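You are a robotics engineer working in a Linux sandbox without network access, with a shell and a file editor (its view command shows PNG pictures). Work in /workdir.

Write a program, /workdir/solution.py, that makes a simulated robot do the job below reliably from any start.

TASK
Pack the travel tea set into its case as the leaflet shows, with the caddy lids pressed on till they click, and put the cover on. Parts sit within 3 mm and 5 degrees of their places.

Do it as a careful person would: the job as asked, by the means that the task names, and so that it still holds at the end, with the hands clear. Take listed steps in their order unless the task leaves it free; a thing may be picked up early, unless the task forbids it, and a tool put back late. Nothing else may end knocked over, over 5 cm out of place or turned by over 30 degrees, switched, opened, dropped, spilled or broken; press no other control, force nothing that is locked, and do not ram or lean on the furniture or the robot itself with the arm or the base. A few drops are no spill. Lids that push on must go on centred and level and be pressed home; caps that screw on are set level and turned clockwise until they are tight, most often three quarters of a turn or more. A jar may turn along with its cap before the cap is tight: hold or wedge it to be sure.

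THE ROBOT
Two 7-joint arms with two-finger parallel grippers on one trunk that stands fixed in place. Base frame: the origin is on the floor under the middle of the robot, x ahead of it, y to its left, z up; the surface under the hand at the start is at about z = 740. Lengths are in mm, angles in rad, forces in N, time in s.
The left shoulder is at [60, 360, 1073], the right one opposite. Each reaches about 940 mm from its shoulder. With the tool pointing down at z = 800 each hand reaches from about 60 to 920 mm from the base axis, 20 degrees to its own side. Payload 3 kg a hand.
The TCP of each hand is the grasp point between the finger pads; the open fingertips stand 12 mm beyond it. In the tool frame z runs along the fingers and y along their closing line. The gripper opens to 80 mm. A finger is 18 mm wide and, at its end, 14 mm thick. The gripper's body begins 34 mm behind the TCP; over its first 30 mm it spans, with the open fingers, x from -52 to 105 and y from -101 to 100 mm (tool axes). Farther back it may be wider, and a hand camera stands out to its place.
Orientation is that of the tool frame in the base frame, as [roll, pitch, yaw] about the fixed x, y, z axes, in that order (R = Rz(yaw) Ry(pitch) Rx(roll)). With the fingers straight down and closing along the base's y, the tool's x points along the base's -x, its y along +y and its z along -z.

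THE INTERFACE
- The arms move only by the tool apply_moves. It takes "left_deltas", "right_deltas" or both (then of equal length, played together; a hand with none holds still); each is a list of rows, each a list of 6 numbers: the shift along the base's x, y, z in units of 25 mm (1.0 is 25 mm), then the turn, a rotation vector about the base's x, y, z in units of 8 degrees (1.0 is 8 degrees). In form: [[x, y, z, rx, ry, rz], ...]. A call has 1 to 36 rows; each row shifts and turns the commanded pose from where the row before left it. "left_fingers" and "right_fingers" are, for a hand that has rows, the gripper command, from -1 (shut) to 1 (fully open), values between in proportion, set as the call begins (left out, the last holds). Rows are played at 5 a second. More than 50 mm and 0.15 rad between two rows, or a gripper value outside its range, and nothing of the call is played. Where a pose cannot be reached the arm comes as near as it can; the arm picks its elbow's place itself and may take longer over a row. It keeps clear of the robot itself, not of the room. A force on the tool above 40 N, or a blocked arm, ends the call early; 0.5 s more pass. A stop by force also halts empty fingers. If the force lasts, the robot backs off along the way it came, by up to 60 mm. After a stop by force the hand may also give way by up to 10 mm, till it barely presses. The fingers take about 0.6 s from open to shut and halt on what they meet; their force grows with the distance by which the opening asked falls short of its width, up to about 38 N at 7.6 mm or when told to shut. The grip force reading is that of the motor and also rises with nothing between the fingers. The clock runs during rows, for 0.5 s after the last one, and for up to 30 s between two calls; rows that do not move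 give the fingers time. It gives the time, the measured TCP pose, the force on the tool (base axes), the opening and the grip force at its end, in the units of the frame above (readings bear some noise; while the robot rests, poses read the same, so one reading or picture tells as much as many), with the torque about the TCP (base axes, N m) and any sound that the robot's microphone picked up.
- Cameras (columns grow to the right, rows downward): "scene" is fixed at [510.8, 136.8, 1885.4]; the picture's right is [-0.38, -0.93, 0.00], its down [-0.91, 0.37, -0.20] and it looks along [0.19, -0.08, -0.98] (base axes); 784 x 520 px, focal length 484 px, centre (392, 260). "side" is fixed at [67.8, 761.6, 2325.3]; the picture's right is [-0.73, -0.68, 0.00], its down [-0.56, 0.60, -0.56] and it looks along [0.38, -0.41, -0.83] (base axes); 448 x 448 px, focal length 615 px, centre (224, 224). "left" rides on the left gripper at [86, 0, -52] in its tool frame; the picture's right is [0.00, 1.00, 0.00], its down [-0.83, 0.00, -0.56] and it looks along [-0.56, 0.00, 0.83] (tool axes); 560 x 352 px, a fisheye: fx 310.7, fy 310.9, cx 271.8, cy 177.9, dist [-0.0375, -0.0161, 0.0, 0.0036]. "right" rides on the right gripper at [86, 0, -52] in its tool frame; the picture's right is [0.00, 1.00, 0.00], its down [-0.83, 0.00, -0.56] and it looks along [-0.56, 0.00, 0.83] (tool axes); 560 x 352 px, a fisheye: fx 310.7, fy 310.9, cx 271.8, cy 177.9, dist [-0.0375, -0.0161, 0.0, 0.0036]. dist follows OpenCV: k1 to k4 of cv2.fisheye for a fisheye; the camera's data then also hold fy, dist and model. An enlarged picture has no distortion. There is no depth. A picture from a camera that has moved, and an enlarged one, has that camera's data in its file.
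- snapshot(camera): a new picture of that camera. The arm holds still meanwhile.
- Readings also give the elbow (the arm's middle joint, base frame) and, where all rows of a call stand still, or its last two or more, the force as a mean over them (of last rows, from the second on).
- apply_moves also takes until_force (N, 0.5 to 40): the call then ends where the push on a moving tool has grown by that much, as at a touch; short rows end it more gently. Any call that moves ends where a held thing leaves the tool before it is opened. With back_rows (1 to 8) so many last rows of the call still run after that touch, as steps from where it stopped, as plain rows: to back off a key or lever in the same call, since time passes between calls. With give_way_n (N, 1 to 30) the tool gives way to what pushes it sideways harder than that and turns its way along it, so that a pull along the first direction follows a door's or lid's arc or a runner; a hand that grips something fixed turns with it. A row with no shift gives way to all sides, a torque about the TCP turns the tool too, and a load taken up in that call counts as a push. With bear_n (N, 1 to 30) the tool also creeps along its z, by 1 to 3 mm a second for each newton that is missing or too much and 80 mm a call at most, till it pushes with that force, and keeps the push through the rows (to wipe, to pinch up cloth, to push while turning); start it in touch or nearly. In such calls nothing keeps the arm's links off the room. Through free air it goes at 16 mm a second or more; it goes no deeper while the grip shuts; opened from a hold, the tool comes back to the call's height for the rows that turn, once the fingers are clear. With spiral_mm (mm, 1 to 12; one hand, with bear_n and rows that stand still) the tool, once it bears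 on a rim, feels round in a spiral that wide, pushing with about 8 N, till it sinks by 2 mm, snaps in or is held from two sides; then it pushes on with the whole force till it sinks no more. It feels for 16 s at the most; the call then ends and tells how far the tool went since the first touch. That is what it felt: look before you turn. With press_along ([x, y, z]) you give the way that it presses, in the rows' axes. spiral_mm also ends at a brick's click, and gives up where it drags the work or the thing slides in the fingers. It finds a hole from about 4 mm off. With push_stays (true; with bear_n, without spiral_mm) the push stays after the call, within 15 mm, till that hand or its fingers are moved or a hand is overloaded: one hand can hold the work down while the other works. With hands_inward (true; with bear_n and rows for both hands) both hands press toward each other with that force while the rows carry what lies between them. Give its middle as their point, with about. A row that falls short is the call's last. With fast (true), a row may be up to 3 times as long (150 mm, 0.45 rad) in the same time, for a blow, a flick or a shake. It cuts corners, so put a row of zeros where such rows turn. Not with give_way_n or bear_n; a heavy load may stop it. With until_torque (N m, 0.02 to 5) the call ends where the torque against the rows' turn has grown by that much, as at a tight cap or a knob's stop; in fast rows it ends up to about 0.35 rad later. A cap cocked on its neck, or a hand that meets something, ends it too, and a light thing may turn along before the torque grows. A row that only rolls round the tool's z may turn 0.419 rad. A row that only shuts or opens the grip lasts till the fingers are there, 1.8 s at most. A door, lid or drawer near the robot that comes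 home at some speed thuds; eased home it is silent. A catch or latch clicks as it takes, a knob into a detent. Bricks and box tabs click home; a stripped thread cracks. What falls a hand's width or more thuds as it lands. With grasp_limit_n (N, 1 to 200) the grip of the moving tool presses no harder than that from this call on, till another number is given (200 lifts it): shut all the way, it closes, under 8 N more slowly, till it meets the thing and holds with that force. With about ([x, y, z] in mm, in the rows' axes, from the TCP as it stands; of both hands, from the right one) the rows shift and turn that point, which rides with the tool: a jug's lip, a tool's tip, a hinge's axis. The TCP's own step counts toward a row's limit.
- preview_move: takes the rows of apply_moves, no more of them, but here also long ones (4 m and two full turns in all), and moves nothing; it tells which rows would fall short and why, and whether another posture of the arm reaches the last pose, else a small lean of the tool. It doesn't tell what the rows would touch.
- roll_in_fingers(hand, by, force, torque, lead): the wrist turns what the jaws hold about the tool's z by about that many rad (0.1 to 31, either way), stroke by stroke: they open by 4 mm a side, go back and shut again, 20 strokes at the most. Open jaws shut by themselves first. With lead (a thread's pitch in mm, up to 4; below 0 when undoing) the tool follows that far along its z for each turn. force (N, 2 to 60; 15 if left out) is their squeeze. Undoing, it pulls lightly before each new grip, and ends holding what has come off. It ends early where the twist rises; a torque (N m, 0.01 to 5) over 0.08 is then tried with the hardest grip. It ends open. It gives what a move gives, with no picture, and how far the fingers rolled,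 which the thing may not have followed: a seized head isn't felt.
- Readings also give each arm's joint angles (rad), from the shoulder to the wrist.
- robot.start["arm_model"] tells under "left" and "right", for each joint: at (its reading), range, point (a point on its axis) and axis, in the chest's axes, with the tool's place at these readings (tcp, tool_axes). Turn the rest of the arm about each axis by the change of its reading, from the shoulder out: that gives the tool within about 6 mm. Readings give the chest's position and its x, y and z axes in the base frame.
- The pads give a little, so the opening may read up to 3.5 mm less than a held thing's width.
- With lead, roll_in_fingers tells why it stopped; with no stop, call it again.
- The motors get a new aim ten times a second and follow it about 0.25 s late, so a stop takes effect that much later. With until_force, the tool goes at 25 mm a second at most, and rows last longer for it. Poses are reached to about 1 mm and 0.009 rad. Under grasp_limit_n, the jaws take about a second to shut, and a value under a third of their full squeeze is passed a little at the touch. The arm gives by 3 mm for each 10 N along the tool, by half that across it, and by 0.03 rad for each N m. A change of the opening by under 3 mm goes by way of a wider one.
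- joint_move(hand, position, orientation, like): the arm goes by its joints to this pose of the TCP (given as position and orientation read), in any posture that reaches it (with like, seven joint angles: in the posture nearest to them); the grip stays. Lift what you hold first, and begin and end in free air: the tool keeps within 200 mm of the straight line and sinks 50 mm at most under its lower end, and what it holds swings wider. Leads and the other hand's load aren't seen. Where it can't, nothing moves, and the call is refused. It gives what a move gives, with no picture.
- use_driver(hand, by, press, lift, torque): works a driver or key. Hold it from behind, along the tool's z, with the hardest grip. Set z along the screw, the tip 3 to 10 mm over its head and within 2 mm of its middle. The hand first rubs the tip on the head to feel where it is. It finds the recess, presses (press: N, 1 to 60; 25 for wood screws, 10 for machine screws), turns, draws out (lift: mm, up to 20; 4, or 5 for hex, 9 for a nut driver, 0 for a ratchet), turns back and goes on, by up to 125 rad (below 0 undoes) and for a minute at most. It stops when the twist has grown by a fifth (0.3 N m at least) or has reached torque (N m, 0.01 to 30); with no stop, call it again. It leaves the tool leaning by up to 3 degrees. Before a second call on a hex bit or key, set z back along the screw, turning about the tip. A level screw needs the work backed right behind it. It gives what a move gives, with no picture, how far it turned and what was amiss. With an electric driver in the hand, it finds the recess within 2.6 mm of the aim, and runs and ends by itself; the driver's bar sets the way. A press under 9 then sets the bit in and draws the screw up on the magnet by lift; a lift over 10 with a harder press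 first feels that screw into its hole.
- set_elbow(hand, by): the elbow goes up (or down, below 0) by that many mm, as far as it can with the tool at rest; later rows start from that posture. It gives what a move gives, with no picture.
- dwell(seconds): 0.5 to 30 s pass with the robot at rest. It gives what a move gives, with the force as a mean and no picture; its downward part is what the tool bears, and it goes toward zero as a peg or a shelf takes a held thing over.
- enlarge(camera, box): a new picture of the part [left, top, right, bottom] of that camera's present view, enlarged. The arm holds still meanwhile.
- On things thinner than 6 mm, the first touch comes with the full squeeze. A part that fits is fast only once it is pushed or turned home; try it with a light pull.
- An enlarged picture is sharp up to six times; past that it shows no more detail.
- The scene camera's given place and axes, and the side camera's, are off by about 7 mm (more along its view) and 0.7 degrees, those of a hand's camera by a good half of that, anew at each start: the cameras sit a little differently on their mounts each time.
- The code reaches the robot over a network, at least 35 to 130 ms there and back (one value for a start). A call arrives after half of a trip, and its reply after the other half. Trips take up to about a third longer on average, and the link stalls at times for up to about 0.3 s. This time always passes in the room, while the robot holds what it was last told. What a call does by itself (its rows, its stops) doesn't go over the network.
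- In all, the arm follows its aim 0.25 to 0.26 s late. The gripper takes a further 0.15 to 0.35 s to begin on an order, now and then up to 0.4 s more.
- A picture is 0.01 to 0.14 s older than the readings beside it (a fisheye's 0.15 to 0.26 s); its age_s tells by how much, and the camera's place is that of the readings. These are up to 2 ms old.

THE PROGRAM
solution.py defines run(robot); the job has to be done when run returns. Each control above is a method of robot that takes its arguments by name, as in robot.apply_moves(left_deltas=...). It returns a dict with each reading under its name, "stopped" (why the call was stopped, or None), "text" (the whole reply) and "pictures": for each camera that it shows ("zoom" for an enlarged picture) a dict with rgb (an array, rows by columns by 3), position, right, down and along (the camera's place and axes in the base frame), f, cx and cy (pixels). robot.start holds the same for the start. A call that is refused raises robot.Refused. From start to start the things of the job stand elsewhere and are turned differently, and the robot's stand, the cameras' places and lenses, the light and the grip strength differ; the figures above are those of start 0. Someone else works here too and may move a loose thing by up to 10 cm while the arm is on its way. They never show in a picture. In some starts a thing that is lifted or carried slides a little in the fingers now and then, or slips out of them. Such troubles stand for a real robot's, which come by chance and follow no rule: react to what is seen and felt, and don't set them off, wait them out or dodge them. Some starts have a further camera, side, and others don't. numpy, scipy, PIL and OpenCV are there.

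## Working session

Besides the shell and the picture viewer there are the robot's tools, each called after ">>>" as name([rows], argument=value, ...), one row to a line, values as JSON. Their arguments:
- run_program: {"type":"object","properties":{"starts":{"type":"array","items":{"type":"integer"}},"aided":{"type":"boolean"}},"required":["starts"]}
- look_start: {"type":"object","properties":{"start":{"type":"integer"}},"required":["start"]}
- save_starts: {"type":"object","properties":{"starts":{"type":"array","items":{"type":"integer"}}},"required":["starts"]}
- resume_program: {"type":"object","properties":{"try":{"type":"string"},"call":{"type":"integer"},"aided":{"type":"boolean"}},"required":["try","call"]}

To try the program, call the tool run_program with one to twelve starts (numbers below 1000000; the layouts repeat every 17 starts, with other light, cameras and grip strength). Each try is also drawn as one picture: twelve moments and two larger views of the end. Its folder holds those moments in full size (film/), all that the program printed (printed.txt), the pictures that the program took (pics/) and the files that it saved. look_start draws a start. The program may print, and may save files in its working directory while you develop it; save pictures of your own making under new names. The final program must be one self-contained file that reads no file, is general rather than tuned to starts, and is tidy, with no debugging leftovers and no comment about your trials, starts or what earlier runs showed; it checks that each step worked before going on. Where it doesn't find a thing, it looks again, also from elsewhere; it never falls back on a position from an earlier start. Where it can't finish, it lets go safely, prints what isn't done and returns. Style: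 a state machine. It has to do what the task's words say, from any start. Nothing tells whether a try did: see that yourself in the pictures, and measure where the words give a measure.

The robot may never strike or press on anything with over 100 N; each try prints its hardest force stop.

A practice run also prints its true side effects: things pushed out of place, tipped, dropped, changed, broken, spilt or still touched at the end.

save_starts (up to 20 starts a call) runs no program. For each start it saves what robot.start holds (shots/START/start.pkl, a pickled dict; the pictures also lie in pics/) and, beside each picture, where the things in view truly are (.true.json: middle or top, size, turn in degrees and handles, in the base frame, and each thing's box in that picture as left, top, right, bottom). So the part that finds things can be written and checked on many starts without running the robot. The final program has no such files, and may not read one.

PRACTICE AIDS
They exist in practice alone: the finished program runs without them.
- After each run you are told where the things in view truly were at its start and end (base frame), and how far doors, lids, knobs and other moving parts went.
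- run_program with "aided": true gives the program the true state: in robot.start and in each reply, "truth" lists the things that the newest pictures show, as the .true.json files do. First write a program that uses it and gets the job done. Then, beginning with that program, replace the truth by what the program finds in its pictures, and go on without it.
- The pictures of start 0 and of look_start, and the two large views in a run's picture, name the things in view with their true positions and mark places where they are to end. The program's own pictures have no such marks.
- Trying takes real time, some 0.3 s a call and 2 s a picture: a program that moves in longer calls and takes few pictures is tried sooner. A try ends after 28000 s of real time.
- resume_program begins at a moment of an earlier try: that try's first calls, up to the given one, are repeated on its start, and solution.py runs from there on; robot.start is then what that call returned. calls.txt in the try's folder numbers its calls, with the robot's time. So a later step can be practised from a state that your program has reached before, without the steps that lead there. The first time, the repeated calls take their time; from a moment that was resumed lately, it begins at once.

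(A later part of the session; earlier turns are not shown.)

>>> run_program(starts=[145,146,147,148,149,150,151,152,153,154,155,156])

```text
start 145: the program ran to its end; ended at 694 s after 356 calls; force stops 0; side effects: none; picture: runs/031_start145/film.png
truly, at the start (base frame, mm): tea case middle [751.0, -62.0, 758.0], turned -84.0 degrees; small teapot middle [923.0, -284.0, 765.0], turned -101.0 degrees; tall infuser middle [920.0, -443.0, 761.0], turned -74.0 degrees; small teapot lid middle [825.0, -260.0, 753.0], turned -76.0 degrees; tea pitcher middle [814.0, -380.0, 769.0], turned -104.0 degrees; shallow strainer middle [809.0, -501.0, 753.0], turned -78.0 degrees; tasting cup middle [671.0, 146.0, 756.0], turned -75.0 degrees; tasting cup middle [645.0, 231.0, 756.0], turned -73.0 degrees; tasting cup middle [696.0, 330.0, 756.0], turned -76.0 degrees; tasting cup middle [765.0, 162.0, 756.0], turned -93.0 degrees; tasting cup middle [727.0, 246.0, 756.0], turned -88.0 degrees; tasting cup middle [778.0, 373.0, 756.0], turned -99.0 degrees; red tea caddy middle [748.0, -275.0, 769.0], turned -89.0 degrees; blue tea caddy middle [723.0, -363.0, 769.0], turned -83.0 degrees; tea scoop middle [670.0, -459.0, 749.0], turned -20.0 degrees; case cover middle [925.0, 250.0, 799.0], turned -90.0 degrees
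truly, at the end (base frame, mm): tea case middle [751.0, -62.0, 758.0], turned -84.0 degrees; small teapot middle [794.0, 10.0, 783.0], turned -84.0 degrees; tall infuser middle [794.0, 9.0, 795.0], turned -38.0 degrees; small teapot lid middle [795.0, 8.0, 824.0], turned -63.0 degrees; tea pitcher middle [804.0, -91.0, 787.0], turned -84.0 degrees; shallow strainer middle [805.0, -92.0, 811.0], turned -49.0 degrees; tasting cup middle [686.0, 30.0, 774.0], turned -85.0 degrees; tasting cup middle [698.0, -101.0, 774.0], turned -98.0 degrees; tasting cup middle [692.0, -37.0, 783.0], turned -108.0 degrees; tasting cup middle [693.0, -36.0, 774.0], turned -117.0 degrees; tasting cup middle [686.0, 30.0, 783.0], turned -104.0 degrees; tasting cup middle [698.0, -103.0, 783.0], turned -138.0 degrees; red tea caddy middle [812.0, -159.0, 787.0], turned -83.0 degrees; blue tea caddy middle [712.0, -170.0, 787.0], turned -70.0 degrees; tea scoop middle [742.0, -32.0, 778.0], turned 96.0 degrees; case cover middle [750.0, -63.0, 825.0], turned -84.0 degrees

start 146: the program ran to its end; ended at 745 s after 371 calls; force stops 0; side effects: none; picture: runs/031_start146/film.png
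truly, at the start (base frame, mm): tea case middle [783.0, -74.0, 758.0], turned -91.0 degrees; small teapot middle [922.0, -313.0, 765.0], turned -70.0 degrees; tall infuser middle [901.0, -438.0, 761.0], turned -86.0 degrees; small teapot lid middle [825.0, -260.0, 753.0], turned -90.0 degrees; tea pitcher middle [813.0, -342.0, 769.0], turned -61.0 degrees; shallow strainer middle [815.0, -473.0, 753.0], turned -105.0 degrees; tasting cup middle [624.0, 105.0, 756.0], turned -90.0 degrees; tasting cup middle [659.0, 204.0, 756.0], turned -120.0 degrees; tasting cup middle [683.0, 336.0, 756.0], turned -63.0 degrees; tasting cup middle [742.0, 152.0, 756.0], turned -85.0 degrees; tasting cup middle [761.0, 245.0, 756.0], turned -105.0 degrees; tasting cup middle [767.0, 358.0, 756.0], turned -78.0 degrees; red tea caddy middle [635.0, -205.0, 769.0], turned -94.0 degrees; blue tea caddy middle [718.0, -269.0, 769.0], turned -112.0 degrees; tea scoop middle [680.0, -475.0, 749.0], turned 26.0 degrees; case cover middle [913.0, 241.0, 799.0], turned -91.0 degrees
truly, at the end (base frame, mm): tea case middle [783.0, -74.0, 758.0], turned -91.0 degrees; small teapot middle [835.0, -9.0, 783.0], turned -90.0 degrees; tall infuser middle [836.0, -9.0, 795.0], turned -62.0 degrees; small teapot lid middle [836.0, -9.0, 824.0], turned -122.0 degrees; tea pitcher middle [833.0, -110.0, 787.0], turned -91.0 degrees; shallow strainer middle [833.0, -110.0, 811.0], turned -78.0 degrees; tasting cup middle [730.0, 25.0, 774.0], turned -91.0 degrees; tasting cup middle [726.0, -106.0, 774.0], turned -129.0 degrees; tasting cup middle [729.0, 24.0, 783.0], turned -86.0 degrees; tasting cup middle [728.0, -42.0, 774.0], turned -101.0 degrees; tasting cup middle [727.0, -105.0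, 783.0], turned -144.0 degrees; tasting cup middle [728.0, -42.0, 783.0], turned -109.0 degrees; red tea caddy middle [830.0, -179.0, 787.0], turned -95.0 degrees; blue tea caddy middle [729.0, -176.0, 787.0], turned -106.0 degrees; tea scoop middle [778.0, -45.0, 778.0], turned 89.0 degrees; case cover middle [782.0, -75.0, 825.0], turned -92.0 degrees

start 147: the program ran to its end; ended at 813 s after 405 calls; force stops 0; side effects: none; picture: runs/031_start147/film.png
truly, at the start (base frame, mm): tea case middle [763.0, -64.0, 758.0], turned -91.0 degrees; small teapot middle [948.0, -275.0, 765.0], turned -103.0 degrees; tall infuser middle [924.0, -434.0, 761.0], turned -83.0 degrees; small teapot lid middle [850.0, -279.0, 753.0], turned -113.0 degrees; tea pitcher middle [808.0, -368.0, 769.0], turned -115.0 degrees; shallow strainer middle [773.0, -506.0, 753.0], turned -79.0 degrees; tasting cup middle [669.0, 132.0, 756.0], turned -82.0 degrees; tasting cup middle [662.0, 224.0, 756.0], turned -110.0 degrees; tasting cup middle [662.0, 374.0, 756.0], turned -94.0 degrees; tasting cup middle [772.0, 148.0, 756.0], turned -105.0 degrees; tasting cup middle [766.0, 245.0, 756.0], turned -93.0 degrees; tasting cup middle [766.0, 375.0, 756.0], turned -77.0 degrees; red tea caddy middle [730.0, -269.0, 769.0], turned -98.0 degrees; blue tea caddy middle [725.0, -366.0, 769.0], turned -95.0 degrees; tea scoop middle [662.0, -476.0, 749.0], turned 27.0 degrees; case cover middle [925.0, 250.0, 799.0], turned -90.0 degrees
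truly, at the end (base frame, mm): tea case middle [763.0, -64.0, 758.0], turned -91.0 degrees; small teapot middle [816.0, 2.0, 783.0], turned -92.0 degrees; tall infuser middle [816.0, 1.0, 795.0], turned -54.0 degrees; small teapot lid middle [817.0, 0.0, 824.0], turned -107.0 degrees; tea pitcher middle [813.0, -100.0, 787.0], turned -93.0 degrees; shallow strainer middle [812.0, -100.0, 811.0], turned -51.0 degrees; tasting cup middle [710.0, 35.0, 774.0], turned -91.0 degrees; tasting cup middle [708.0, -31.0, 774.0], turned -126.0 degrees; tasting cup middle [709.0, 34.0, 783.0], turned -126.0 degrees; tasting cup middle [706.0, -98.0, 783.0], turned -137.0 degrees; tasting cup middle [707.0, -98.0, 774.0], turned 177.0 degrees; tasting cup middle [708.0, -31.0, 783.0], turned -109.0 degrees; red tea caddy middle [810.0, -170.0, 787.0], turned -93.0 degrees; blue tea caddy middle [711.0, -165.0, 787.0], turned -82.0 degrees; tea scoop middle [759.0, -34.0, 778.0], turned 88.0 degrees; case cover middle [763.0, -64.0, 825.0], turned -91.0 degrees

start 148: the program ran to its end; ended at 734 s after 365 calls; force stops 0; side effects: none; picture: runs/031_start148/film.png
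truly, at the start (base frame, mm): tea case middle [759.0, -60.0, 758.0], turned -94.0 degrees; small teapot middle [941.0, -304.0, 765.0], turned -63.0 degrees; tall infuser middle [907.0, -450.0, 761.0], turned -80.0 degrees; small teapot lid middle [837.0, -249.0, 753.0], turned -94.0 degrees; tea pitcher middle [829.0, -346.0, 769.0], turned -115.0 degrees; shallow strainer middle [808.0, -464.0, 753.0], turned -75.0 degrees; tasting cup middle [652.0, 153.0, 756.0], turned -83.0 degrees; tasting cup middle [682.0, 260.0, 756.0], turned -92.0 degrees; tasting cup middle [649.0, 369.0, 756.0], turned -62.0 degrees; tasting cup middle [775.0, 165.0, 756.0], turned -107.0 degrees; tasting cup middle [774.0, 260.0, 756.0], turned -98.0 degrees; tasting cup middle [755.0, 339.0, 756.0], turned -101.0 degrees; red tea caddy middle [752.0, -251.0, 769.0], turned -87.0 degrees; blue tea caddy middle [721.0, -319.0, 769.0], turned -66.0 degrees; tea scoop middle [703.0, -453.0, 749.0], turned -1.0 degrees; case cover middle [925.0, 250.0, 799.0], turned -90.0 degrees
truly, at the end (base frame, mm): tea case middle [757.0, -61.0, 758.0], turned -94.0 degrees; small teapot middle [812.0, 2.0, 783.0], turned -93.0 degrees; tall infuser middle [812.0, 2.0, 795.0], turned -46.0 degrees; small teapot lid middle [812.0, 3.0, 824.0], turned -112.0 degrees; tea pitcher middle [805.0, -98.0, 787.0], turned -94.0 degrees; shallow strainer middle [805.0, -98.0, 811.0], turned -47.0 degrees; tasting cup middle [708.0, 42.0, 774.0], turned -86.0 degrees; tasting cup middle [703.0, -27.0, 774.0], turned -110.0 degrees; tasting cup middle [703.0, -27.0, 783.0], turned -96.0 degrees; tasting cup middle [699.0, -92.0, 783.0], turned -148.0 degrees; tasting cup middle [699.0, -90.0, 774.0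], turned 160.0 degrees; tasting cup middle [708.0, 40.0, 783.0], turned -127.0 degrees; red tea caddy middle [801.0, -167.0, 787.0], turned -83.0 degrees; blue tea caddy middle [701.0, -159.0, 787.0], turned -55.0 degrees; tea scoop middle [754.0, -31.0, 778.0], turned 86.0 degrees; case cover middle [757.0, -61.0, 825.0], turned -94.0 degrees

start 149: the program ran to its end; ended at 704 s after 349 calls; force stops 0; side effects: none; picture: runs/031_start149/film.png
truly, at the start (base frame, mm): tea case middle [723.0, -63.0, 758.0], turned -82.0 degrees; small teapot middle [911.0, -251.0, 765.0], turned -83.0 degrees; tall infuser middle [936.0, -429.0, 761.0], turned -123.0 degrees; small teapot lid middle [827.0, -266.0, 753.0], turned -99.0 degrees; tea pitcher middle [802.0, -359.0, 769.0], turned -74.0 degrees; shallow strainer middle [809.0, -470.0, 753.0], turned -90.0 degrees; tasting cup middle [682.0, 165.0, 756.0], turned -64.0 degrees; tasting cup middle [661.0, 249.0, 756.0], turned -101.0 degrees; tasting cup middle [694.0, 370.0, 756.0], turned -73.0 degrees; tasting cup middle [763.0, 166.0, 756.0], turned -89.0 degrees; tasting cup middle [758.0, 248.0, 756.0], turned -95.0 degrees; tasting cup middle [785.0, 359.0, 756.0], turned -96.0 degrees; red tea caddy middle [744.0, -258.0, 769.0], turned -96.0 degrees; blue tea caddy middle [725.0, -352.0, 769.0], turned -98.0 degrees; tea scoop middle [709.0, -472.0, 749.0], turned 20.0 degrees; case cover middle [925.0, 250.0, 799.0], turned -90.0 degrees
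truly, at the end (base frame, mm): tea case middle [723.0, -63.0, 758.0], turned -82.0 degrees; small teapot middle [763.0, 10.0, 783.0], turned -82.0 degrees; tall infuser middle [763.0, 11.0, 795.0], turned -157.0 degrees; small teapot lid middle [763.0, 10.0, 824.0], turned -76.0 degrees; tea pitcher middle [777.0, -89.0, 787.0], turned -82.0 degrees; shallow strainer middle [778.0, -89.0, 811.0], turned -59.0 degrees; tasting cup middle [655.0, 26.0, 774.0], turned -79.0 degrees; tasting cup middle [664.0, -40.0, 774.0], turned -124.0 degrees; tasting cup middle [654.0, 27.0, 783.0], turned -102.0 degrees; tasting cup middle [664.0, -41.0, 783.0], turned -119.0 degrees; tasting cup middle [672.0, -105.0, 774.0], turned -176.0 degrees; tasting cup middle [673.0, -105.0, 783.0], turned -133.0 degrees; red tea caddy middle [787.0, -157.0, 787.0], turned -88.0 degrees; blue tea caddy middle [689.0, -171.0, 787.0], turned -75.0 degrees; tea scoop middle [715.0, -33.0, 778.0], turned 98.0 degrees; case cover middle [722.0, -64.0, 825.0], turned -82.0 degrees

start 150: the program ran to its end; ended at 938 s after 456 calls; force stops 1, the hardest at 40 N; side effects: none; picture: runs/031_start150/film.png
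truly, at the start (base frame, mm): tea case middle [727.0, -53.0, 758.0], turned -87.0 degrees; small teapot middle [944.0, -284.0, 765.0], turned -100.0 degrees; tall infuser middle [903.0, -480.0, 761.0], turned -113.0 degrees; small teapot lid middle [852.0, -243.0, 753.0], turned -78.0 degrees; tea pitcher middle [819.0, -337.0, 769.0], turned -90.0 degrees; shallow strainer middle [805.0, -435.0, 753.0], turned -97.0 degrees; tasting cup middle [668.0, 159.0, 756.0], turned -60.0 degrees; tasting cup middle [658.0, 248.0, 756.0], turned -63.0 degrees; tasting cup middle [661.0, 356.0, 756.0], turned -69.0 degrees; tasting cup middle [750.0, 170.0, 756.0], turned -82.0 degrees; tasting cup middle [773.0, 247.0, 756.0], turned -92.0 degrees; tasting cup middle [764.0, 347.0, 756.0], turned -107.0 degrees; red tea caddy middle [752.0, -240.0, 769.0], turned -79.0 degrees; blue tea caddy middle [750.0, -350.0, 769.0], turned -87.0 degrees; tea scoop middle [701.0, -488.0, 749.0], turned -23.0 degrees; case cover middle [925.0, 250.0, 799.0], turned -90.0 degrees
truly, at the end (base frame, mm): tea case middle [727.0, -53.0, 758.0], turned -87.0 degrees; small teapot middle [775.0, 16.0, 783.0], turned -88.0 degrees; tall infuser middle [775.0, 16.0, 795.0], turned -80.0 degrees; small teapot lid middle [774.0, 16.0, 824.0], turned -54.0 degrees; tea pitcher middle [780.0, -84.0, 787.0], turned -88.0 degrees; shallow strainer middle [779.0, -84.0, 811.0], turned -72.0 degrees; tasting cup middle [667.0, 41.0, 774.0], turned -72.0 degrees; tasting cup middle [669.0, -23.0, 774.0], turned -83.0 degrees; tasting cup middle [667.0, 42.0, 783.0], turned -97.0 degrees; tasting cup middle [673.0, -89.0, 774.0], turned -162.0 degrees; tasting cup middle [673.0, -90.0, 783.0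], turned -127.0 degrees; tasting cup middle [670.0, -24.0, 783.0], turned -141.0 degrees; red tea caddy middle [782.0, -152.0, 787.0], turned 128.0 degrees; blue tea caddy middle [683.0, -157.0, 787.0], turned -69.0 degrees; tea scoop middle [722.0, -23.0, 778.0], turned 93.0 degrees; case cover middle [727.0, -54.0, 825.0], turned -87.0 degrees

start 151: the program ran to its end; ended at 944 s after 467 calls; force stops 0; side effects: none; picture: runs/031_start151/film.png
truly, at the start (base frame, mm): tea case middle [787.0, -63.0, 758.0], turned -93.0 degrees; small teapot middle [935.0, -316.0, 765.0], turned -72.0 degrees; tall infuser middle [902.0, -451.0, 761.0], turned -57.0 degrees; small teapot lid middle [830.0, -270.0, 753.0], turned -92.0 degrees; tea pitcher middle [826.0, -363.0, 769.0], turned -93.0 degrees; shallow strainer middle [820.0, -469.0, 753.0], turned -79.0 degrees; tasting cup middle [631.0, 36.0, 756.0], turned -87.0 degrees; tasting cup middle [645.0, 201.0, 756.0], turned -118.0 degrees; tasting cup middle [670.0, 294.0, 756.0], turned -99.0 degrees; tasting cup middle [740.0, 143.0, 756.0], turned -73.0 degrees; tasting cup middle [753.0, 234.0, 756.0], turned -70.0 degrees; tasting cup middle [745.0, 318.0, 756.0], turned -82.0 degrees; red tea caddy middle [729.0, -273.0, 769.0], turned -98.0 degrees; blue tea caddy middle [739.0, -355.0, 769.0], turned -99.0 degrees; tea scoop middle [687.0, -433.0, 749.0], turned 15.0 degrees; case cover middle [913.0, 241.0, 799.0], turned -89.0 degrees
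truly, at the end (base frame, mm): tea case middle [786.0, -64.0, 758.0], turned -94.0 degrees; small teapot middle [840.0, 0.0, 783.0], turned -96.0 degrees; tall infuser middle [840.0, 0.0, 795.0], turned -26.0 degrees; small teapot lid middle [841.0, -1.0, 824.0], turned -104.0 degrees; tea pitcher middle [833.0, -100.0, 787.0], turned -94.0 degrees; shallow strainer middle [833.0, -101.0, 811.0], turned -53.0 degrees; tasting cup middle [738.0, 38.0, 774.0], turned -86.0 degrees; tasting cup middle [733.0, -28.0, 774.0], turned -144.0 degrees; tasting cup middle [737.0, 38.0, 783.0], turned -118.0 degrees; tasting cup middle [727.0, -95.0, 774.0], turned -55.0 degrees; tasting cup middle [728.0, -94.0, 783.0], turned -104.0 degrees; tasting cup middle [733.0, -28.0, 783.0], turned -116.0 degrees; red tea caddy middle [828.0, -169.0, 787.0], turned -90.0 degrees; blue tea caddy middle [730.0, -164.0, 787.0], turned -68.0 degrees; tea scoop middle [782.0, -34.0, 778.0], turned 86.0 degrees; case cover middle [786.0, -65.0, 825.0], turned -94.0 degrees

start 152: the program ran to its end; ended at 703 s after 343 calls; force stops 0; side effects: none; picture: runs/031_start152/film.png
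truly, at the start (base frame, mm): tea case middle [784.0, -54.0, 758.0], turned -94.0 degrees; small teapot middle [930.0, -287.0, 765.0], turned -66.0 degrees; tall infuser middle [917.0, -418.0, 761.0], turned -52.0 degrees; small teapot lid middle [813.0, -246.0, 753.0], turned -93.0 degrees; tea pitcher middle [812.0, -335.0, 769.0], turned -93.0 degrees; shallow strainer middle [830.0, -481.0, 753.0], turned -80.0 degrees; tasting cup middle [630.0, 118.0, 756.0], turned -88.0 degrees; tasting cup middle [674.0, 244.0, 756.0], turned -111.0 degrees; tasting cup middle [680.0, 331.0, 756.0], turned -89.0 degrees; tasting cup middle [703.0, 149.0, 756.0], turned -88.0 degrees; tasting cup middle [777.0, 172.0, 756.0], turned -95.0 degrees; tasting cup middle [762.0, 334.0, 756.0], turned -97.0 degrees; red tea caddy middle [732.0, -264.0, 769.0], turned -106.0 degrees; blue tea caddy middle [714.0, -338.0, 769.0], turned -90.0 degrees; tea scoop middle [686.0, -456.0, 749.0], turned -12.0 degrees; case cover middle [919.0, 260.0, 799.0], turned -90.0 degrees
truly, at the end (base frame, mm): tea case middle [784.0, -54.0, 758.0], turned -94.0 degrees; small teapot middle [838.0, 9.0, 783.0], turned -93.0 degrees; tall infuser middle [839.0, 8.0, 795.0], turned -35.0 degrees; small teapot lid middle [838.0, 9.0, 824.0], turned -112.0 degrees; tea pitcher middle [832.0, -92.0, 787.0], turned -94.0 degrees; shallow strainer middle [832.0, -92.0, 811.0], turned -54.0 degrees; tasting cup middle [731.0, -18.0, 774.0], turned -100.0 degrees; tasting cup middle [725.0, -83.0, 774.0], turned -137.0 degrees; tasting cup middle [731.0, -19.0, 783.0], turned -116.0 degrees; tasting cup middle [735.0, 47.0, 774.0], turned -99.0 degrees; tasting cup middle [726.0, -83.0, 783.0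], turned -145.0 degrees; tasting cup middle [736.0, 48.0, 783.0], turned -124.0 degrees; red tea caddy middle [827.0, -160.0, 787.0], turned -105.0 degrees; blue tea caddy middle [728.0, -154.0, 787.0], turned -71.0 degrees; tea scoop middle [781.0, -24.0, 778.0], turned -94.0 degrees; case cover middle [784.0, -55.0, 825.0], turned -94.0 degrees

start 153: the program ran to its end; ended at 807 s after 393 calls; force stops 0; side effects: none; picture: runs/031_start153/film.png
truly, at the start (base frame, mm): tea case middle [787.0, -55.0, 758.0], turned -91.0 degrees; small teapot middle [946.0, -303.0, 765.0], turned -47.0 degrees; tall infuser middle [937.0, -440.0, 761.0], turned -89.0 degrees; small teapot lid middle [812.0, -280.0, 753.0], turned -81.0 degrees; tea pitcher middle [818.0, -369.0, 769.0], turned -96.0 degrees; shallow strainer middle [794.0, -505.0, 753.0], turned -85.0 degrees; tasting cup middle [675.0, 156.0, 756.0], turned -106.0 degrees; tasting cup middle [667.0, 232.0, 756.0], turned -91.0 degrees; tasting cup middle [637.0, 335.0, 756.0], turned -119.0 degrees; tasting cup middle [771.0, 141.0, 756.0], turned -77.0 degrees; tasting cup middle [748.0, 249.0, 756.0], turned -73.0 degrees; tasting cup middle [757.0, 343.0, 756.0], turned -92.0 degrees; red tea caddy middle [637.0, -174.0, 769.0], turned -100.0 degrees; blue tea caddy middle [736.0, -296.0, 769.0], turned -114.0 degrees; tea scoop middle [682.0, -457.0, 749.0], turned 1.0 degrees; case cover middle [925.0, 250.0, 799.0], turned -90.0 degrees
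truly, at the end (base frame, mm): tea case middle [787.0, -55.0, 758.0], turned -91.0 degrees; small teapot middle [839.0, 11.0, 783.0], turned -88.0 degrees; tall infuser middle [839.0, 10.0, 795.0], turned -83.0 degrees; small teapot lid middle [840.0, 10.0, 824.0], turned -104.0 degrees; tea pitcher middle [836.0, -90.0, 787.0], turned -91.0 degrees; shallow strainer middle [836.0, -91.0, 811.0], turned -56.0 degrees; tasting cup middle [733.0, 43.0, 774.0], turned -114.0 degrees; tasting cup middle [732.0, -23.0, 774.0], turned -107.0 degrees; tasting cup middle [732.0, -23.0, 783.0], turned -109.0 degrees; tasting cup middle [731.0, -90.0, 783.0], turned -111.0 degrees; tasting cup middle [730.0, -89.0, 774.0], turned -142.0 degrees; tasting cup middle [733.0, 44.0, 783.0], turned -111.0 degrees; red tea caddy middle [835.0, -160.0, 787.0], turned -108.0 degrees; blue tea caddy middle [735.0, -156.0, 787.0], turned -100.0 degrees; tea scoop middle [782.0, -26.0, 778.0], turned 90.0 degrees; case cover middle [786.0, -56.0, 825.0], turned -91.0 degrees

start 154: the program ran to its end; ended at 712 s after 370 calls; force stops 0; side effects: none; picture: runs/031_start154/film.png
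truly, at the start (base frame, mm): tea case middle [741.0, -70.0, 758.0], turned -90.0 degrees; small teapot middle [919.0, -213.0, 765.0], turned -64.0 degrees; tall infuser middle [903.0, -364.0, 761.0], turned -86.0 degrees; small teapot lid middle [825.0, -264.0, 753.0], turned -88.0 degrees; tea pitcher middle [821.0, -372.0, 769.0], turned -81.0 degrees; shallow strainer middle [884.0, -478.0, 753.0], turned -62.0 degrees; tasting cup middle [635.0, 171.0, 756.0], turned -90.0 degrees; tasting cup middle [663.0, 257.0, 756.0], turned -77.0 degrees; tasting cup middle [643.0, 348.0, 756.0], turned -111.0 degrees; tasting cup middle [753.0, 157.0, 756.0], turned -102.0 degrees; tasting cup middle [759.0, 231.0, 756.0], turned -95.0 degrees; tasting cup middle [761.0, 363.0, 756.0], turned -102.0 degrees; red tea caddy middle [743.0, -265.0, 769.0], turned -102.0 degrees; blue tea caddy middle [719.0, -330.0, 769.0], turned -86.0 degrees; tea scoop middle [732.0, -446.0, 749.0], turned 14.0 degrees; case cover middle [918.0, 298.0, 799.0], turned -92.0 degrees
truly, at the end (base frame, mm): tea case middle [741.0, -70.0, 758.0], turned -90.0 degrees; small teapot middle [792.0, -2.0, 783.0], turned -89.0 degrees; tall infuser middle [793.0, -3.0, 795.0], turned -53.0 degrees; small teapot lid middle [793.0, -3.0, 824.0], turned -73.0 degrees; tea pitcher middle [792.0, -105.0, 787.0], turned -90.0 degrees; shallow strainer middle [791.0, -105.0, 811.0], turned -32.0 degrees; tasting cup middle [686.0, 28.0, 774.0], turned -98.0 degrees; tasting cup middle [685.0, -103.0, 774.0], turned -107.0 degrees; tasting cup middle [686.0, 28.0, 783.0], turned -140.0 degrees; tasting cup middle [686.0, -38.0, 774.0], turned -176.0 degrees; tasting cup middle [686.0, -104.0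, 783.0], turned -124.0 degrees; tasting cup middle [686.0, -38.0, 783.0], turned -155.0 degrees; red tea caddy middle [792.0, -173.0, 787.0], turned -94.0 degrees; blue tea caddy middle [692.0, -172.0, 787.0], turned -71.0 degrees; tea scoop middle [737.0, -39.0, 778.0], turned 90.0 degrees; case cover middle [740.0, -70.0, 825.0], turned -90.0 degrees

start 155: the program ran to its end; ended at 705 s after 357 calls; force stops 0; side effects: none; picture: runs/031_start155/film.png
truly, at the start (base frame, mm): tea case middle [770.0, -52.0, 758.0], turned -88.0 degrees; small teapot middle [939.0, -234.0, 765.0], turned -77.0 degrees; tall infuser middle [904.0, -394.0, 761.0], turned -112.0 degrees; small teapot lid middle [827.0, -248.0, 753.0], turned -79.0 degrees; tea pitcher middle [806.0, -341.0, 769.0], turned -95.0 degrees; shallow strainer middle [823.0, -443.0, 753.0], turned -78.0 degrees; tasting cup middle [640.0, 170.0, 756.0], turned -96.0 degrees; tasting cup middle [677.0, 242.0, 756.0], turned -93.0 degrees; tasting cup middle [675.0, 338.0, 756.0], turned -105.0 degrees; tasting cup middle [761.0, 174.0, 756.0], turned -80.0 degrees; tasting cup middle [765.0, 255.0, 756.0], turned -89.0 degrees; tasting cup middle [753.0, 327.0, 756.0], turned -93.0 degrees; red tea caddy middle [717.0, -264.0, 769.0], turned -105.0 degrees; blue tea caddy middle [717.0, -356.0, 769.0], turned -93.0 degrees; tea scoop middle [705.0, -460.0, 749.0], turned 23.0 degrees; case cover middle [912.0, 264.0, 799.0], turned -89.0 degrees
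truly, at the end (base frame, mm): tea case middle [770.0, -52.0, 758.0], turned -88.0 degrees; small teapot middle [820.0, 16.0, 783.0], turned -88.0 degrees; tall infuser middle [821.0, 16.0, 795.0], turned -90.0 degrees; small teapot lid middle [820.0, 16.0, 824.0], turned -84.0 degrees; tea pitcher middle [822.0, -85.0, 787.0], turned -90.0 degrees; shallow strainer middle [821.0, -85.0, 811.0], turned -53.0 degrees; tasting cup middle [712.0, 43.0, 774.0], turned -102.0 degrees; tasting cup middle [714.0, -23.0, 774.0], turned -113.0 degrees; tasting cup middle [714.0, -23.0, 783.0], turned -133.0 degrees; tasting cup middle [715.0, -88.0, 774.0], turned -177.0 degrees; tasting cup middle [715.0, -89.0, 783.0], turned -125.0 degrees; tasting cup middle [712.0, 44.0, 783.0], turned -113.0 degrees; red tea caddy middle [822.0, -153.0, 787.0], turned -96.0 degrees; blue tea caddy middle [724.0, -156.0, 787.0], turned -75.0 degrees; tea scoop middle [765.0, -23.0, 778.0], turned 92.0 degrees; case cover middle [770.0, -53.0, 825.0], turned -88.0 degrees

start 156: the program ran to its end; ended at 820 s after 433 calls; force stops 0; side effects: none; picture: runs/031_start156/film.png
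truly, at the start (base frame, mm): tea case middle [768.0, -65.0, 758.0], turned -96.0 degrees; small teapot middle [955.0, -315.0, 765.0], turned -55.0 degrees; tall infuser middle [913.0, -472.0, 761.0], turned -73.0 degrees; small teapot lid middle [847.0, -285.0, 753.0], turned -96.0 degrees; tea pitcher middle [809.0, -369.0, 769.0], turned -107.0 degrees; shallow strainer middle [833.0, -465.0, 753.0], turned -88.0 degrees; tasting cup middle [652.0, 139.0, 756.0], turned -110.0 degrees; tasting cup middle [659.0, 250.0, 756.0], turned -91.0 degrees; tasting cup middle [672.0, 333.0, 756.0], turned -104.0 degrees; tasting cup middle [743.0, 160.0, 756.0], turned -85.0 degrees; tasting cup middle [760.0, 237.0, 756.0], turned -87.0 degrees; tasting cup middle [756.0, 328.0, 756.0], turned -110.0 degrees; red tea caddy middle [733.0, -258.0, 769.0], turned -98.0 degrees; blue tea caddy middle [730.0, -345.0, 769.0], turned -90.0 degrees; tea scoop middle [657.0, -444.0, 749.0], turned 19.0 degrees; case cover middle [925.0, 250.0, 799.0], turned -90.0 degrees
truly, at the end (base frame, mm): tea case middle [768.0, -65.0, 758.0], turned -96.0 degrees; small teapot middle [826.0, -3.0, 783.0], turned -97.0 degrees; tall infuser middle [827.0, -5.0, 795.0], turned -41.0 degrees; small teapot lid middle [827.0, -5.0, 824.0], turned -94.0 degrees; tea pitcher middle [814.0, -105.0, 787.0], turned -96.0 degrees; shallow strainer middle [814.0, -104.0, 811.0], turned -64.0 degrees; tasting cup middle [724.0, 37.0, 774.0], turned -116.0 degrees; tasting cup middle [709.0, -91.0, 774.0], turned -119.0 degrees; tasting cup middle [717.0, -27.0, 783.0], turned -134.0 degrees; tasting cup middle [717.0, -27.0, 774.0], turned -99.0 degrees; tasting cup middle [710.0, -92.0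, 783.0], turned -123.0 degrees; tasting cup middle [724.0, 37.0, 783.0], turned -131.0 degrees; red tea caddy middle [807.0, -172.0, 787.0], turned -89.0 degrees; blue tea caddy middle [708.0, -162.0, 787.0], turned -74.0 degrees; tea scoop middle [767.0, -35.0, 778.0], turned 84.0 degrees; case cover middle [768.0, -65.0, 825.0], turned -96.0 degrees
```

```bash
cd /workdir && for s in $(seq 145 156); do echo "== $s"; grep -E "^##|TUG|DRAG|PUSH|Traceback" runs/031_start$s/log.txt | grep -v -E "^## [a-z 0-9]+ \[.* m0\.[0-9]+ $|^## inspect True"; done; cat runs/031_start150/printed.txt | tail -5
```

```text
== 145
## spiral
## held f085_carry_teapot_lid m0.93 [ 0.2  0.2 -3. ] [ 0. -0.  0.]
## The tea set is packed and the cover is on.
== 146
## The tea set is packed and the cover is on.
== 147
TUG 
## carry: the right arm stopped in row 8 (right hand): the held thing left the tool; the commanded pose is now the measured one
## held f083_carry_infuser m0.73 [ 2.4  1.5 -0.5] [-0.1  0.1  0. ]
## teapot lid [-1.7  2.1  0. ] 0.0 97.2 m0.81 CORRECT
## The tea set is packed and the cover is on.
== 148
## spiral
## The tea set is packed and the cover is on.
== 149
## held f003_carry_scoop m0.72 [-0.1  0.6 -5.3] [-0.1 -0.  -0. ]
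## The tea set is packed and the cover is on.
== 150
## carry: the right arm stopped in row 8 (right hand): the held thing left the tool; the commanded pose is now the measured one
TUG 
## held f078_carry_teapot m0.81 [ 0.1  0.4 -0.3] [ 0.1 -0.1 -3.1]
## held f089_carry_infuser m0.88 [ 2.1  2.3 -0. ] [ 0. -0.  0.]
## The tea set is packed and the cover is on.
== 151
## held f003_carry_scoop m0.66 [-0.1  0.6 -3.6] [ 0. -0. -0.]
## spiral
## spiral
## upper cup 1 [0.7 2.3 0. ] 0.0 75.1 m0.87 CORRECT
## carry: the right arm stopped in row 14 (right hand): the held thing left the tool; the commanded pose is now the measured one
## carry: the right arm stopped in row 8 (right hand): the held thing left the tool; the commanded pose is now the measured one
## held f061_carry_caddy_lid m0.77 [ 0.1  0.4 -4.3] [-0.  0. -0.]
## spiral
## held f098_carry_teapot_lid m0.86 [ 0.2  0.4 -3.4] [ 0.1 -0.1 -0. ]
## The tea set is packed and the cover is on.
== 152
## held f082_carry_infuser m0.81 [4.5 4.3 0.7] [2.9 0.2 0. ]
## The tea set is packed and the cover is on.
== 153
## held f003_carry_scoop m0.53 [-0.1  0.6 -0. ] [ 0. -0.  0.]
## carry: the left arm stopped in row 12 (left hand): the held thing left the tool; the commanded pose is now the measured one
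## The tea set is packed and the cover is on.
== 154
## The tea set is packed and the cover is on.
== 155
TUG 
## held f081_carry_infuser m0.79 [ 1.4  2.5 -0.4] [-0.3  3.6  0. ]
## The tea set is packed and the cover is on.
== 156
## upper cup 1 [1.8 2.4 0. ] 0.0 75.1 m0.81 CORRECT
TUG 
## inspect False ['scoop 0.26', 'upper cup 0.57', 'upper cup 0.40', 'upper cup 0.28', 'lid of th 0.36', 'lid of th 0.31', 'strainer 0.17', 'infuser 0.72']
## The tea set is packed and the cover is on.
```

```bash
cd /workdir && ls runs/031_start150 | grep -v -E "^[fspe][0-9]{3}" ; cat runs/031_start150/printed.txt | head -c 600; grep -n "STOP" runs/031_start150/log.txt | grep -i -E "force|40" | head; ls tmp/*.py | tr '\n' ' '
```

```text
calls.txt
film
film.png
log.txt
pics
printed.txt
solution.py
start.pkl
texts.txt
truth.txt
14:  c19 t56.1 l n17 d[ -1.1   1.4 -15.8] -> [642.3  66.5 788.3] ytl[-26.8   0.1  -0.1] F[-0.3 -0.3  0.7] w0.2 g0.1 j[0.3, 0.7, 0.2] {'until_force': 4.0} STOP row 12 (left hand): the force on the tool passed its limit at 40  
68:  c57 t158.6 r n5 d[  0.    0.  -12.3] -> [721.8 -23.8 792. ] ytl[93.2  0.   0.1] F[ 0.1 -0.5 -0.3] w27.5 g17.9 j[0.2, 1.0, 0.3] {'until_force': 6.0} STOP row 5 (right hand): the force on the tool changed by as much as w 
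109:  c74 t190.7 l n4 d[ 0.   0.  -9.2] -> [666.8  41.3 794. ] ytl[-64.7  -0.   -0.1] F[-0.5 -0.2 -0.9] w52.5 g17.1 j[0.3, 0.8, 0.2] {'until_force': 6.0} STOP row 4 (left hand): the force on the tool changed by as much as wa 
152:  c92 t218.4 l n4 d[ 0.   0.  -8.4] -> [669.3 -23.3 796.1] ytl[-34.3   7.7   0. ] F[ 0.1 -0.4 -0.2] w52.7 g17.2 j[0.5, 1.0, 0.1] {'until_force': 6.0} STOP row 4 (left hand): the force on the tool changed by as much as wa 
418:  c211 t429.4 r n6 d[  0.    0.  -18.9] -> [661.1 213.9 775.5] ytl[ 59.8 -17.6   0.1] F[-0.5 -0.2 -0.2] w42.9 g17.5 j[0.6, 1.2, 0.3] {'until_force': 6.0} STOP row 6 (right hand): the force on the tool changed by as much as w 
468:  c243 t497.7 l n7 d[  0.    0.  -19.7] -> [709.8 217.  778.2] ytl[-89.9 -35.5   0.1] F[-0.1  0.5  0. ] w43.2 g18.9 j[-0.5, 1.0, 0.7] {'until_force': 6.0} STOP row 7 (left hand): the force on the tool changed by as much as wa 
604:  c309 t634.9 r n5 d[  0.    0.  -14.6] -> [ 682.8 -157.3  821.8] ytl[55.3  0.1  0. ] F[ 0.  -0.7  0.9] w45.1 g27.4 j[0.2, 0.7, 0.1] {'until_force': 6.0} STOP row 5 (right hand): the force on the tool changed by as much as w ['heard: snap']
648:  c327 t661.4 r n5 d[  0.    0.  -14.6] -> [ 783.3 -151.7  823.1] ytl[40.5 -0.   0.1] F[-0.5 -0.2  0.3] w45.1 g26.6 j[0.2, 1.0, 0.1] {'until_force': 6.0} STOP row 5 (right hand): the force on the tool changed by as much as w ['heard: snap']
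679:  c339 t685.8 r n7 d[  0.   0. -22.] -> [779.9 -84.6 800.7] ytl[47.9  0.2 -0. ] F[ 0.1 -0.7  0.3] w53.0 g19.3 j[0.3, 1.1, 0.1] {'until_force': 6.0} STOP row 7 (right hand): the force on the tool changed by as much as w 
tmp/c1.py tmp/c2.py tmp/conf.py tmp/cov.py tmp/cv.py tmp/d1.py tmp/d2.py tmp/d3.py tmp/d4.py tmp/d5.py tmp/e1.py tmp/e2.py tmp/e3.py tmp/e30.py tmp/e31.py tmp/e32.py tmp/e4.py tmp/e5.py tmp/e6.py tmp/e7.py tmp/e8.py tmp/ed.py tmp/ev.py tmp/ff.py tmp/ff2.py tmp/fk.py tmp/i1.py tmp/i2.py tmp/l1.py tmp/leaf.py tmp/m.py tmp/m1.py tmp/r1.py tmp/r2.py tmp/r3.py tmp/r4.py tmp/s1.py tmp/tp.py tmp/v1.py tmp/v2.py tmp/x.py tmp/y.py 
```

View /workdir/runs/031_start151/film.png

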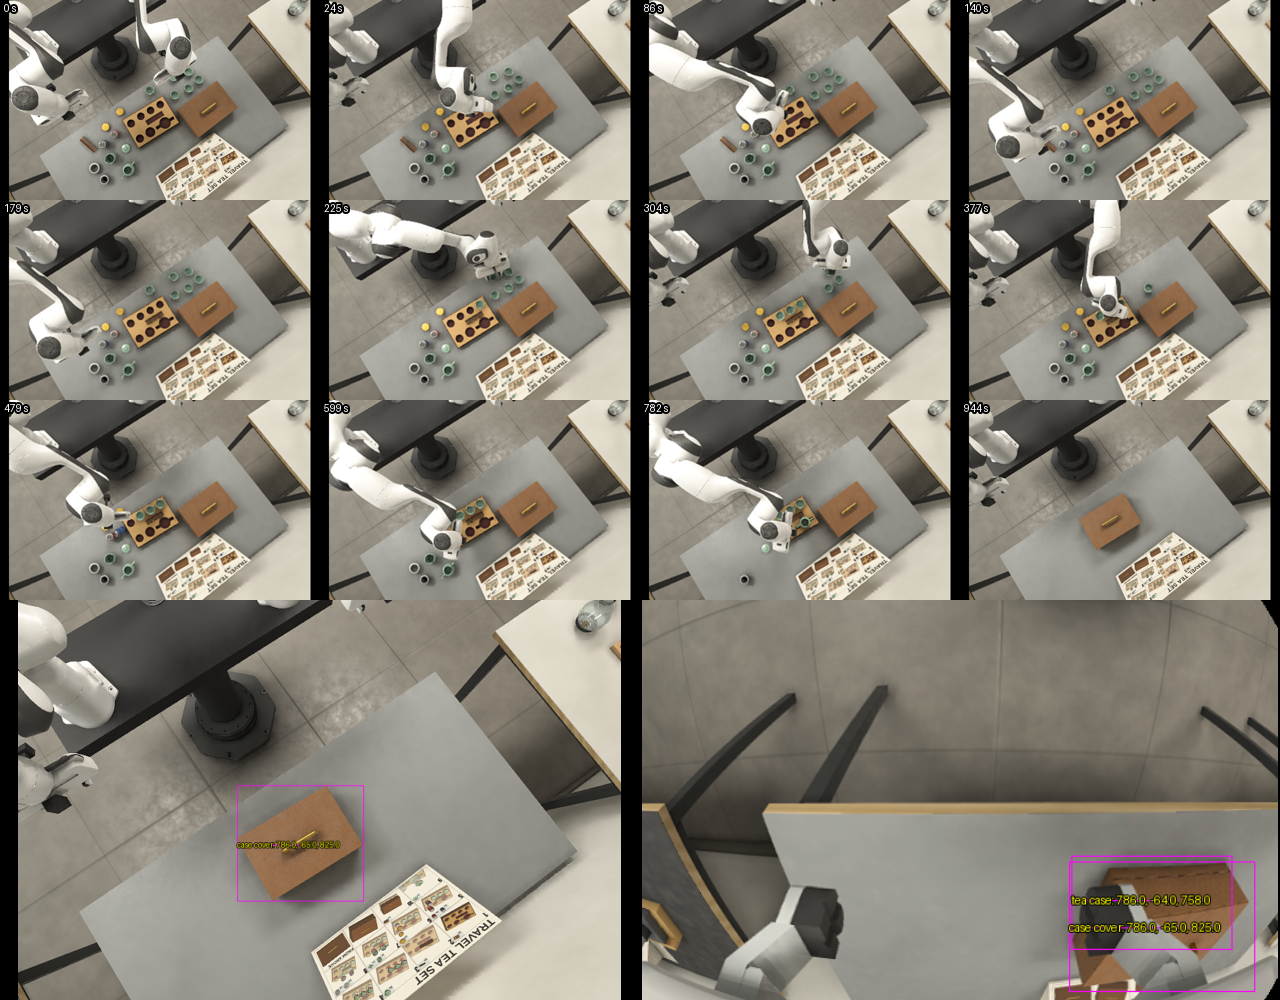

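```bash
cd /workdir && sed -n 1,30p runs/031_start150/log.txt | cut -c1-260; grep -A6 -- "--- c19 " runs/031_start150/texts.txt; for s in $(seq 145 156); do grep -m1 "until_force': 4.0" runs/031_start$s/log.txt | cut -c1-220; done
```

```text
CALIBRATE 
  c1 t2.2 l n8 d[ 34.7 219.3 -24. ] -> [ 699.   360.7 1002.7] ytl[-0.  -0.  -0.1] F[0.  1.  0.9] w80.1 g0.0 j[0.1, 0.3, -0.1] {'left_fingers': 1.0}  
  c2 t4.5 l n1 d[0. 0. 0.] -> [ 409.9  430.1 1032.5] ytl[-0.1  0.  -0. ] F[-0.1  0.4  0.2] w80.1 g0.1 j[-0.1, -0.6, -0.1] {'hand': 'left', 'position': [410.1, 430.0, 1033.0], 'like': [0.0, 0.0, 0.0, 2.2, 0.0, 0.9, 0.0], 'orientation': [3.141592653589793, 0.0, 
  c3 t6.5 r n7 d[172.4 -62.9 -62. ] -> [ 701.6 -360.2 1002.9] ytl[-0.   0.2 -0. ] F[-0.5  0.9  0.1] w80.0 g0.0 j[-0.0, 0.3, 0.0] {'right_fingers': 1.0}  
  c4 t8.9 r n1 d[0. 0. 0.] -> [ 409.9 -430.1 1033.4] ytl[-0.2 -0.2 -0. ] F[0.4 1.  0.6] w80.0 g0.0 j[-0.1, -0.6, -0.1] {'hand': 'right', 'position': [410.1, -430.0, 1033.0], 'like': [0.0, 0.0, 0.0, 2.2, 0.0, 0.9, 0.0], 'orientation': [3.141592653589793, 0.0, 3
  c6 t13.1 l n1 d[0. 0. 0.] -> [ 700.5  359.6 1002.9] ytl[-0.   0.1 -0.1] F[ 0.5 -0.5 -0.4] w80.1 g0.0 j[-0.0, 0.3, 0.0] {'hand': 'left', 'position': [700.1, 360.0, 1003.0], 'like': [0.0, 0.0, 0.0, 2.2, 0.0, 0.9, 0.0], 'orientation': [3.141592653589793, 0.0, 3
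  c7 t16.9 l n16 d[ -76.4 -429.4  -59.1] -> [622.9 -68.8 946.3] ytl[ 7.7 -8.   0.1] F[ 1.   0.4 -0.5] w80.1 g0.1 j[0.6, 0.6, 0.1] {'left_fingers': 1.0}  
  c9 t20.8 l n16 d[ 21.9  28.2 -11.5] -> [645.1 -41.  932.3] ytl[-42.3  -0.3 -22.3] F[ 0.  -0.3 -0.3] w80.1 g0.1 j[0.2, 0.7, 0.5] {'left_fingers': 1.0}  
  c11 t23.7 l n11 d[50.7 56.3  2.5] -> [696.9  14.9 935.2] ytl[-42.4   0.3  22.3] F[ 0.3 -0.5 -0.3] w80.1 g0.1 j[0.5, 0.7, 0.1] {'left_fingers': 1.0}  
  c13 t28.0 l n18 d[21.   0.1 -1. ] -> [717.1  15.8 933.1] ytl[-122.3    0.    14.2] F[ 0.3 -0.5 -0.4] w80.1 g0.0 j[0.0, 0.7, 0.5] {'left_fingers': 1.0}  
  c15 t32.6 l n20 d[  0.5 -72.5 -12.3] -> [717.4 -56.1 921.2] ytl[-192.3   17.9    0.1] F[ 0.  -0.9 -0.7] w80.1 g0.1 j[0.1, 0.8, 0.6] {'left_fingers': 1.0}  
  c17 t51.8 l n32 d[-74.3 121.3  -4.5] -> [642.4  64.4 915.9] ytl[-26.8   0.1  -0.3] F[ 0.1 -0.3 -1.5] w80.1 g0.0 j[0.2, 0.5, 0.3] {'left_fingers': 1.0}  
  c18 t53.3 l n5 d[   0.7    0.8 -119.2] -> [644.2  63.8 796.5] ytl[-26.8  -0.1   0.3] F[ 0.1 -0.2  0.4] w0.2 g29.0 j[0.3, 0.7, 0.2] {'left_fingers': -1.0}  
  c19 t56.1 l n17 d[ -1.1   1.4 -15.8] -> [642.3  66.5 788.3] ytl[-26.8   0.1  -0.1] F[-0.3 -0.3  0.7] w0.2 g0.1 j[0.3, 0.7, 0.2] {'until_force': 4.0} STOP row 12 (left hand): the force on the tool passed its limit at 40  
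  c20 t71.2 l n13 d[ 57.8 293.5 214.7] -> [ 699.6  358.2 1001.8] ytl[ 0.1  0.1 -0.3] F[-0.4  0.   0.1] w80.1 g0.0 j[-0.1, 0.3, 0.1] {'left_fingers': 1.0}  
    TEXT stops so far: 1, the hardest at 40 N
  c21 t73.4 l n1 d[0. 0. 0.] -> [ 409.7  429.9 1033.2] ytl[-0.1  0.1  0. ] F[-0.6 -0.6 -0.6] w80.1 g0.1 j[-0.2, -0.6, -0.0] {'hand': 'left', 'position': [410.1, 430.0, 1033.0], 'like': [0.0, 0.0, 0.0, 2.2, 0.0, 0.9, 0.0], 'orientation': [3.141592653589793, 0.0
    TEXT stops so far: 1, the hardest at 40 N
  c22 t75.8 r n1 d[0. 0. 0.] -> [ 700.5 -359.6 1003.4] ytl[ 0.   0.  -0.2] F[-0.5  0.1 -0.1] w80.0 g0.1 j[-0.0, 0.3, 0.0] {'hand': 'right', 'position': [700.1, -360.0, 1003.0], 'like': [0.0, 0.0, 0.0, 2.2, 0.0, 0.9, 0.0], 'orientation': [3.141592653589793, 0.0
    TEXT stops so far: 1, the hardest at 40 N
  c23 t79.0 r n13 d[-66.2 332.1 -59.3] -> [635.2 -27.9 943.1] ytl[-15.1  -7.8   0.3] F[ 0.7 -0.2  0.7] w80.0 g0.1 j[0.5, 0.4, 0.1] {'right_fingers': 1.0}  
    TEXT stops so far: 1, the hardest at 40 N
  c25 t82.9 r n16 d[ 59.  -93.4  -8. ] -> [ 692.6 -121.9  936.2] ytl[ 34.4  -0.3 -22. ] F[-0.3  0.4  0.4] w80.0 g0.1 j[0.4, 0.5, 0.1] {'right_fingers': 1.0}  
    TEXT stops so far: 1, the hardest at 40 N
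  c27 t85.8 r n11 d[-41.6  62.7  -1.1] -> [650.4 -59.1 934.7] ytl[34.8 -0.  21.9] F[ 0.3 -0.2  0.2] w80.0 g0.1 j[0.0, 0.6, 0.4] {'right_fingers': 1.0}  
    TEXT stops so far: 1, the hardest at 40 N
  c29 t90.8 r n22 d[ 65.7 -64.8  -0.3] -> [ 716.9 -122.6  934.8] ytl[114.6   0.1 -14. ] F[ 0.1  0.  -0.2] w80.0 g0.0 j[-0.1, 0.6, 0.5] {'right_fingers': 1.0}  
    TEXT stops so far: 1, the hardest at 40 N
  c31 t95.5 r n20 d[  8.3  69.8 -13.7] -> [726.4 -52.8 921.1] ytl[184.8  17.7   0.3] F[ 1.1  0.1 -1.1] w80.0 g0.0 j[-0.0, 0.7, 0.6] {'right_fingers': 1.0}  
    TEXT stops so far: 1, the hardest at 40 N
--- c19 [0.274, 0.735, 0.204, 1.782, -0.225, 0.649, 0.138]
stops so far: 1, the hardest at 40 N
stopped in row 12 (left hand): the force on the tool passed its limit at 40 N (the readings are from after the stop); the commanded pose is now the measured one
--- c20 [-0.065, 0.339, 0.072, 1.794, -0.021, 1.011, 0.016]
stops so far: 1, the hardest at 40 N
--- c21 [-0.192, -0.553, -0.003, 2.712, -0.003, 0.984, -0.195]
stops so far: 1, the hardest at 40 N
  c19 t57.6 l n18 d[ -2.2  -2.5 -16.2] -> [659.9  51.4 788.1] ytl[-27.2   0.   -0.1] F[ 0.3  0.2 -0.2] w0.1 g28.2 j[0.3, 0.8, 0.2] {'until_force': 4.0} STOP row 11 (left hand): the force on the tool changed by as much as
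  c19 t58.7 l n17 d[  0.4   1.2 -15.2] -> [708.4  50.5 788.3] ytl[-25.7   0.1  -0. ] F[-0.1  0.4  0.6] w0.3 g25.9 j[0.3, 0.9, 0.2] {'until_force': 4.0} STOP row 12 (left hand): the force on the tool changed by as much as
  c19 t55.3 l n17 d[ -0.1   1.9 -15.6] -> [688.8  59.8 788.3] ytl[-25.6  -0.1  -0. ] F[-0.3 -0.6  0.2] w0.0 g20.8 j[0.3, 0.8, 0.2] {'until_force': 4.0} STOP row 11 (left hand): the force on the tool changed by as much as
  c19 t57.1 l n17 d[  0.2   0.8 -15.6] -> [688.6  68.  788.4] ytl[-25.    0.2   0. ] F[-0.2 -0.2 -1.4] w0.0 g31.1 j[0.3, 0.8, 0.2] {'until_force': 4.0} STOP row 11 (left hand): the force on the tool changed by as much as
  c19 t54.5 l n17 d[ -1.7   0.5 -15.9] -> [628.   47.3 788.1] ytl[-28.7   0.    0.1] F[ 0.  -0.5 -0.3] w0.0 g32.8 j[0.3, 0.7, 0.2] {'until_force': 4.0} STOP row 10 (left hand): the force on the tool changed by as much as
  c19 t56.1 l n17 d[ -1.1   1.4 -15.8] -> [642.3  66.5 788.3] ytl[-26.8   0.1  -0.1] F[-0.3 -0.3  0.7] w0.2 g0.1 j[0.3, 0.7, 0.2] {'until_force': 4.0} STOP row 12 (left hand): the force on the tool passed its limit at 40
  c19 t56.5 l n19 d[  1.    1.5 -17.3] -> [717.4  64.4 788.3] ytl[-24.4   0.3  -0. ] F[-0.1  0.3 -0.5] w0.0 g16.6 j[0.3, 0.9, 0.2] {'until_force': 4.0} STOP row 13 (left hand): the force on the tool changed by as much as
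  c19 t57.6 l n17 d[ -0.   -0.4 -15.2] -> [715.2  73.3 788.3] ytl[-23.9  -0.    0.2] F[-0.4  0.2  0.5] w0.0 g16.5 j[0.3, 0.9, 0.2] {'until_force': 4.0} STOP row 11 (left hand): the force on the tool changed by as much as
  c19 t57.2 l n16 d[  0.2  -0.4 -14.8] -> [710.1  68.1 788.2] ytl[-24.2  -0.2   0.1] F[ 0.9 -0.1  0. ] w0.1 g19.3 j[0.3, 0.9, 0.2] {'until_force': 4.0} STOP row 11 (left hand): the force on the tool changed by as much as
  c19 t55.6 l n19 d[  2.9   0.2 -16.9] -> [663.6  51.4 788.4] ytl[-27.1   0.3   0.3] F[0.4 0.  0.1] w0.0 g31.3 j[0.3, 0.8, 0.2] {'until_force': 4.0} STOP row 11 (left hand): the force on the tool changed by as much as w 
  c19 t55.3 l n18 d[  1.2   0.9 -16.6] -> [689.5  68.1 788.5] ytl[-25.1   0.2  -0.1] F[-0.6  0.3 -0.6] w0.0 g26.1 j[0.3, 0.8, 0.2] {'until_force': 4.0} STOP row 11 (left hand): the force on the tool changed by as much as
  c19 t57.7 l n19 d[  2.7   1.5 -17.2] -> [704.8  66.1 788.4] ytl[-24.6  -0.1  -0.1] F[ 0.9 -0.6  0.5] w0.1 g17.2 j[0.3, 0.9, 0.2] {'until_force': 4.0} STOP row 11 (left hand): the force on the tool changed by as much as
```

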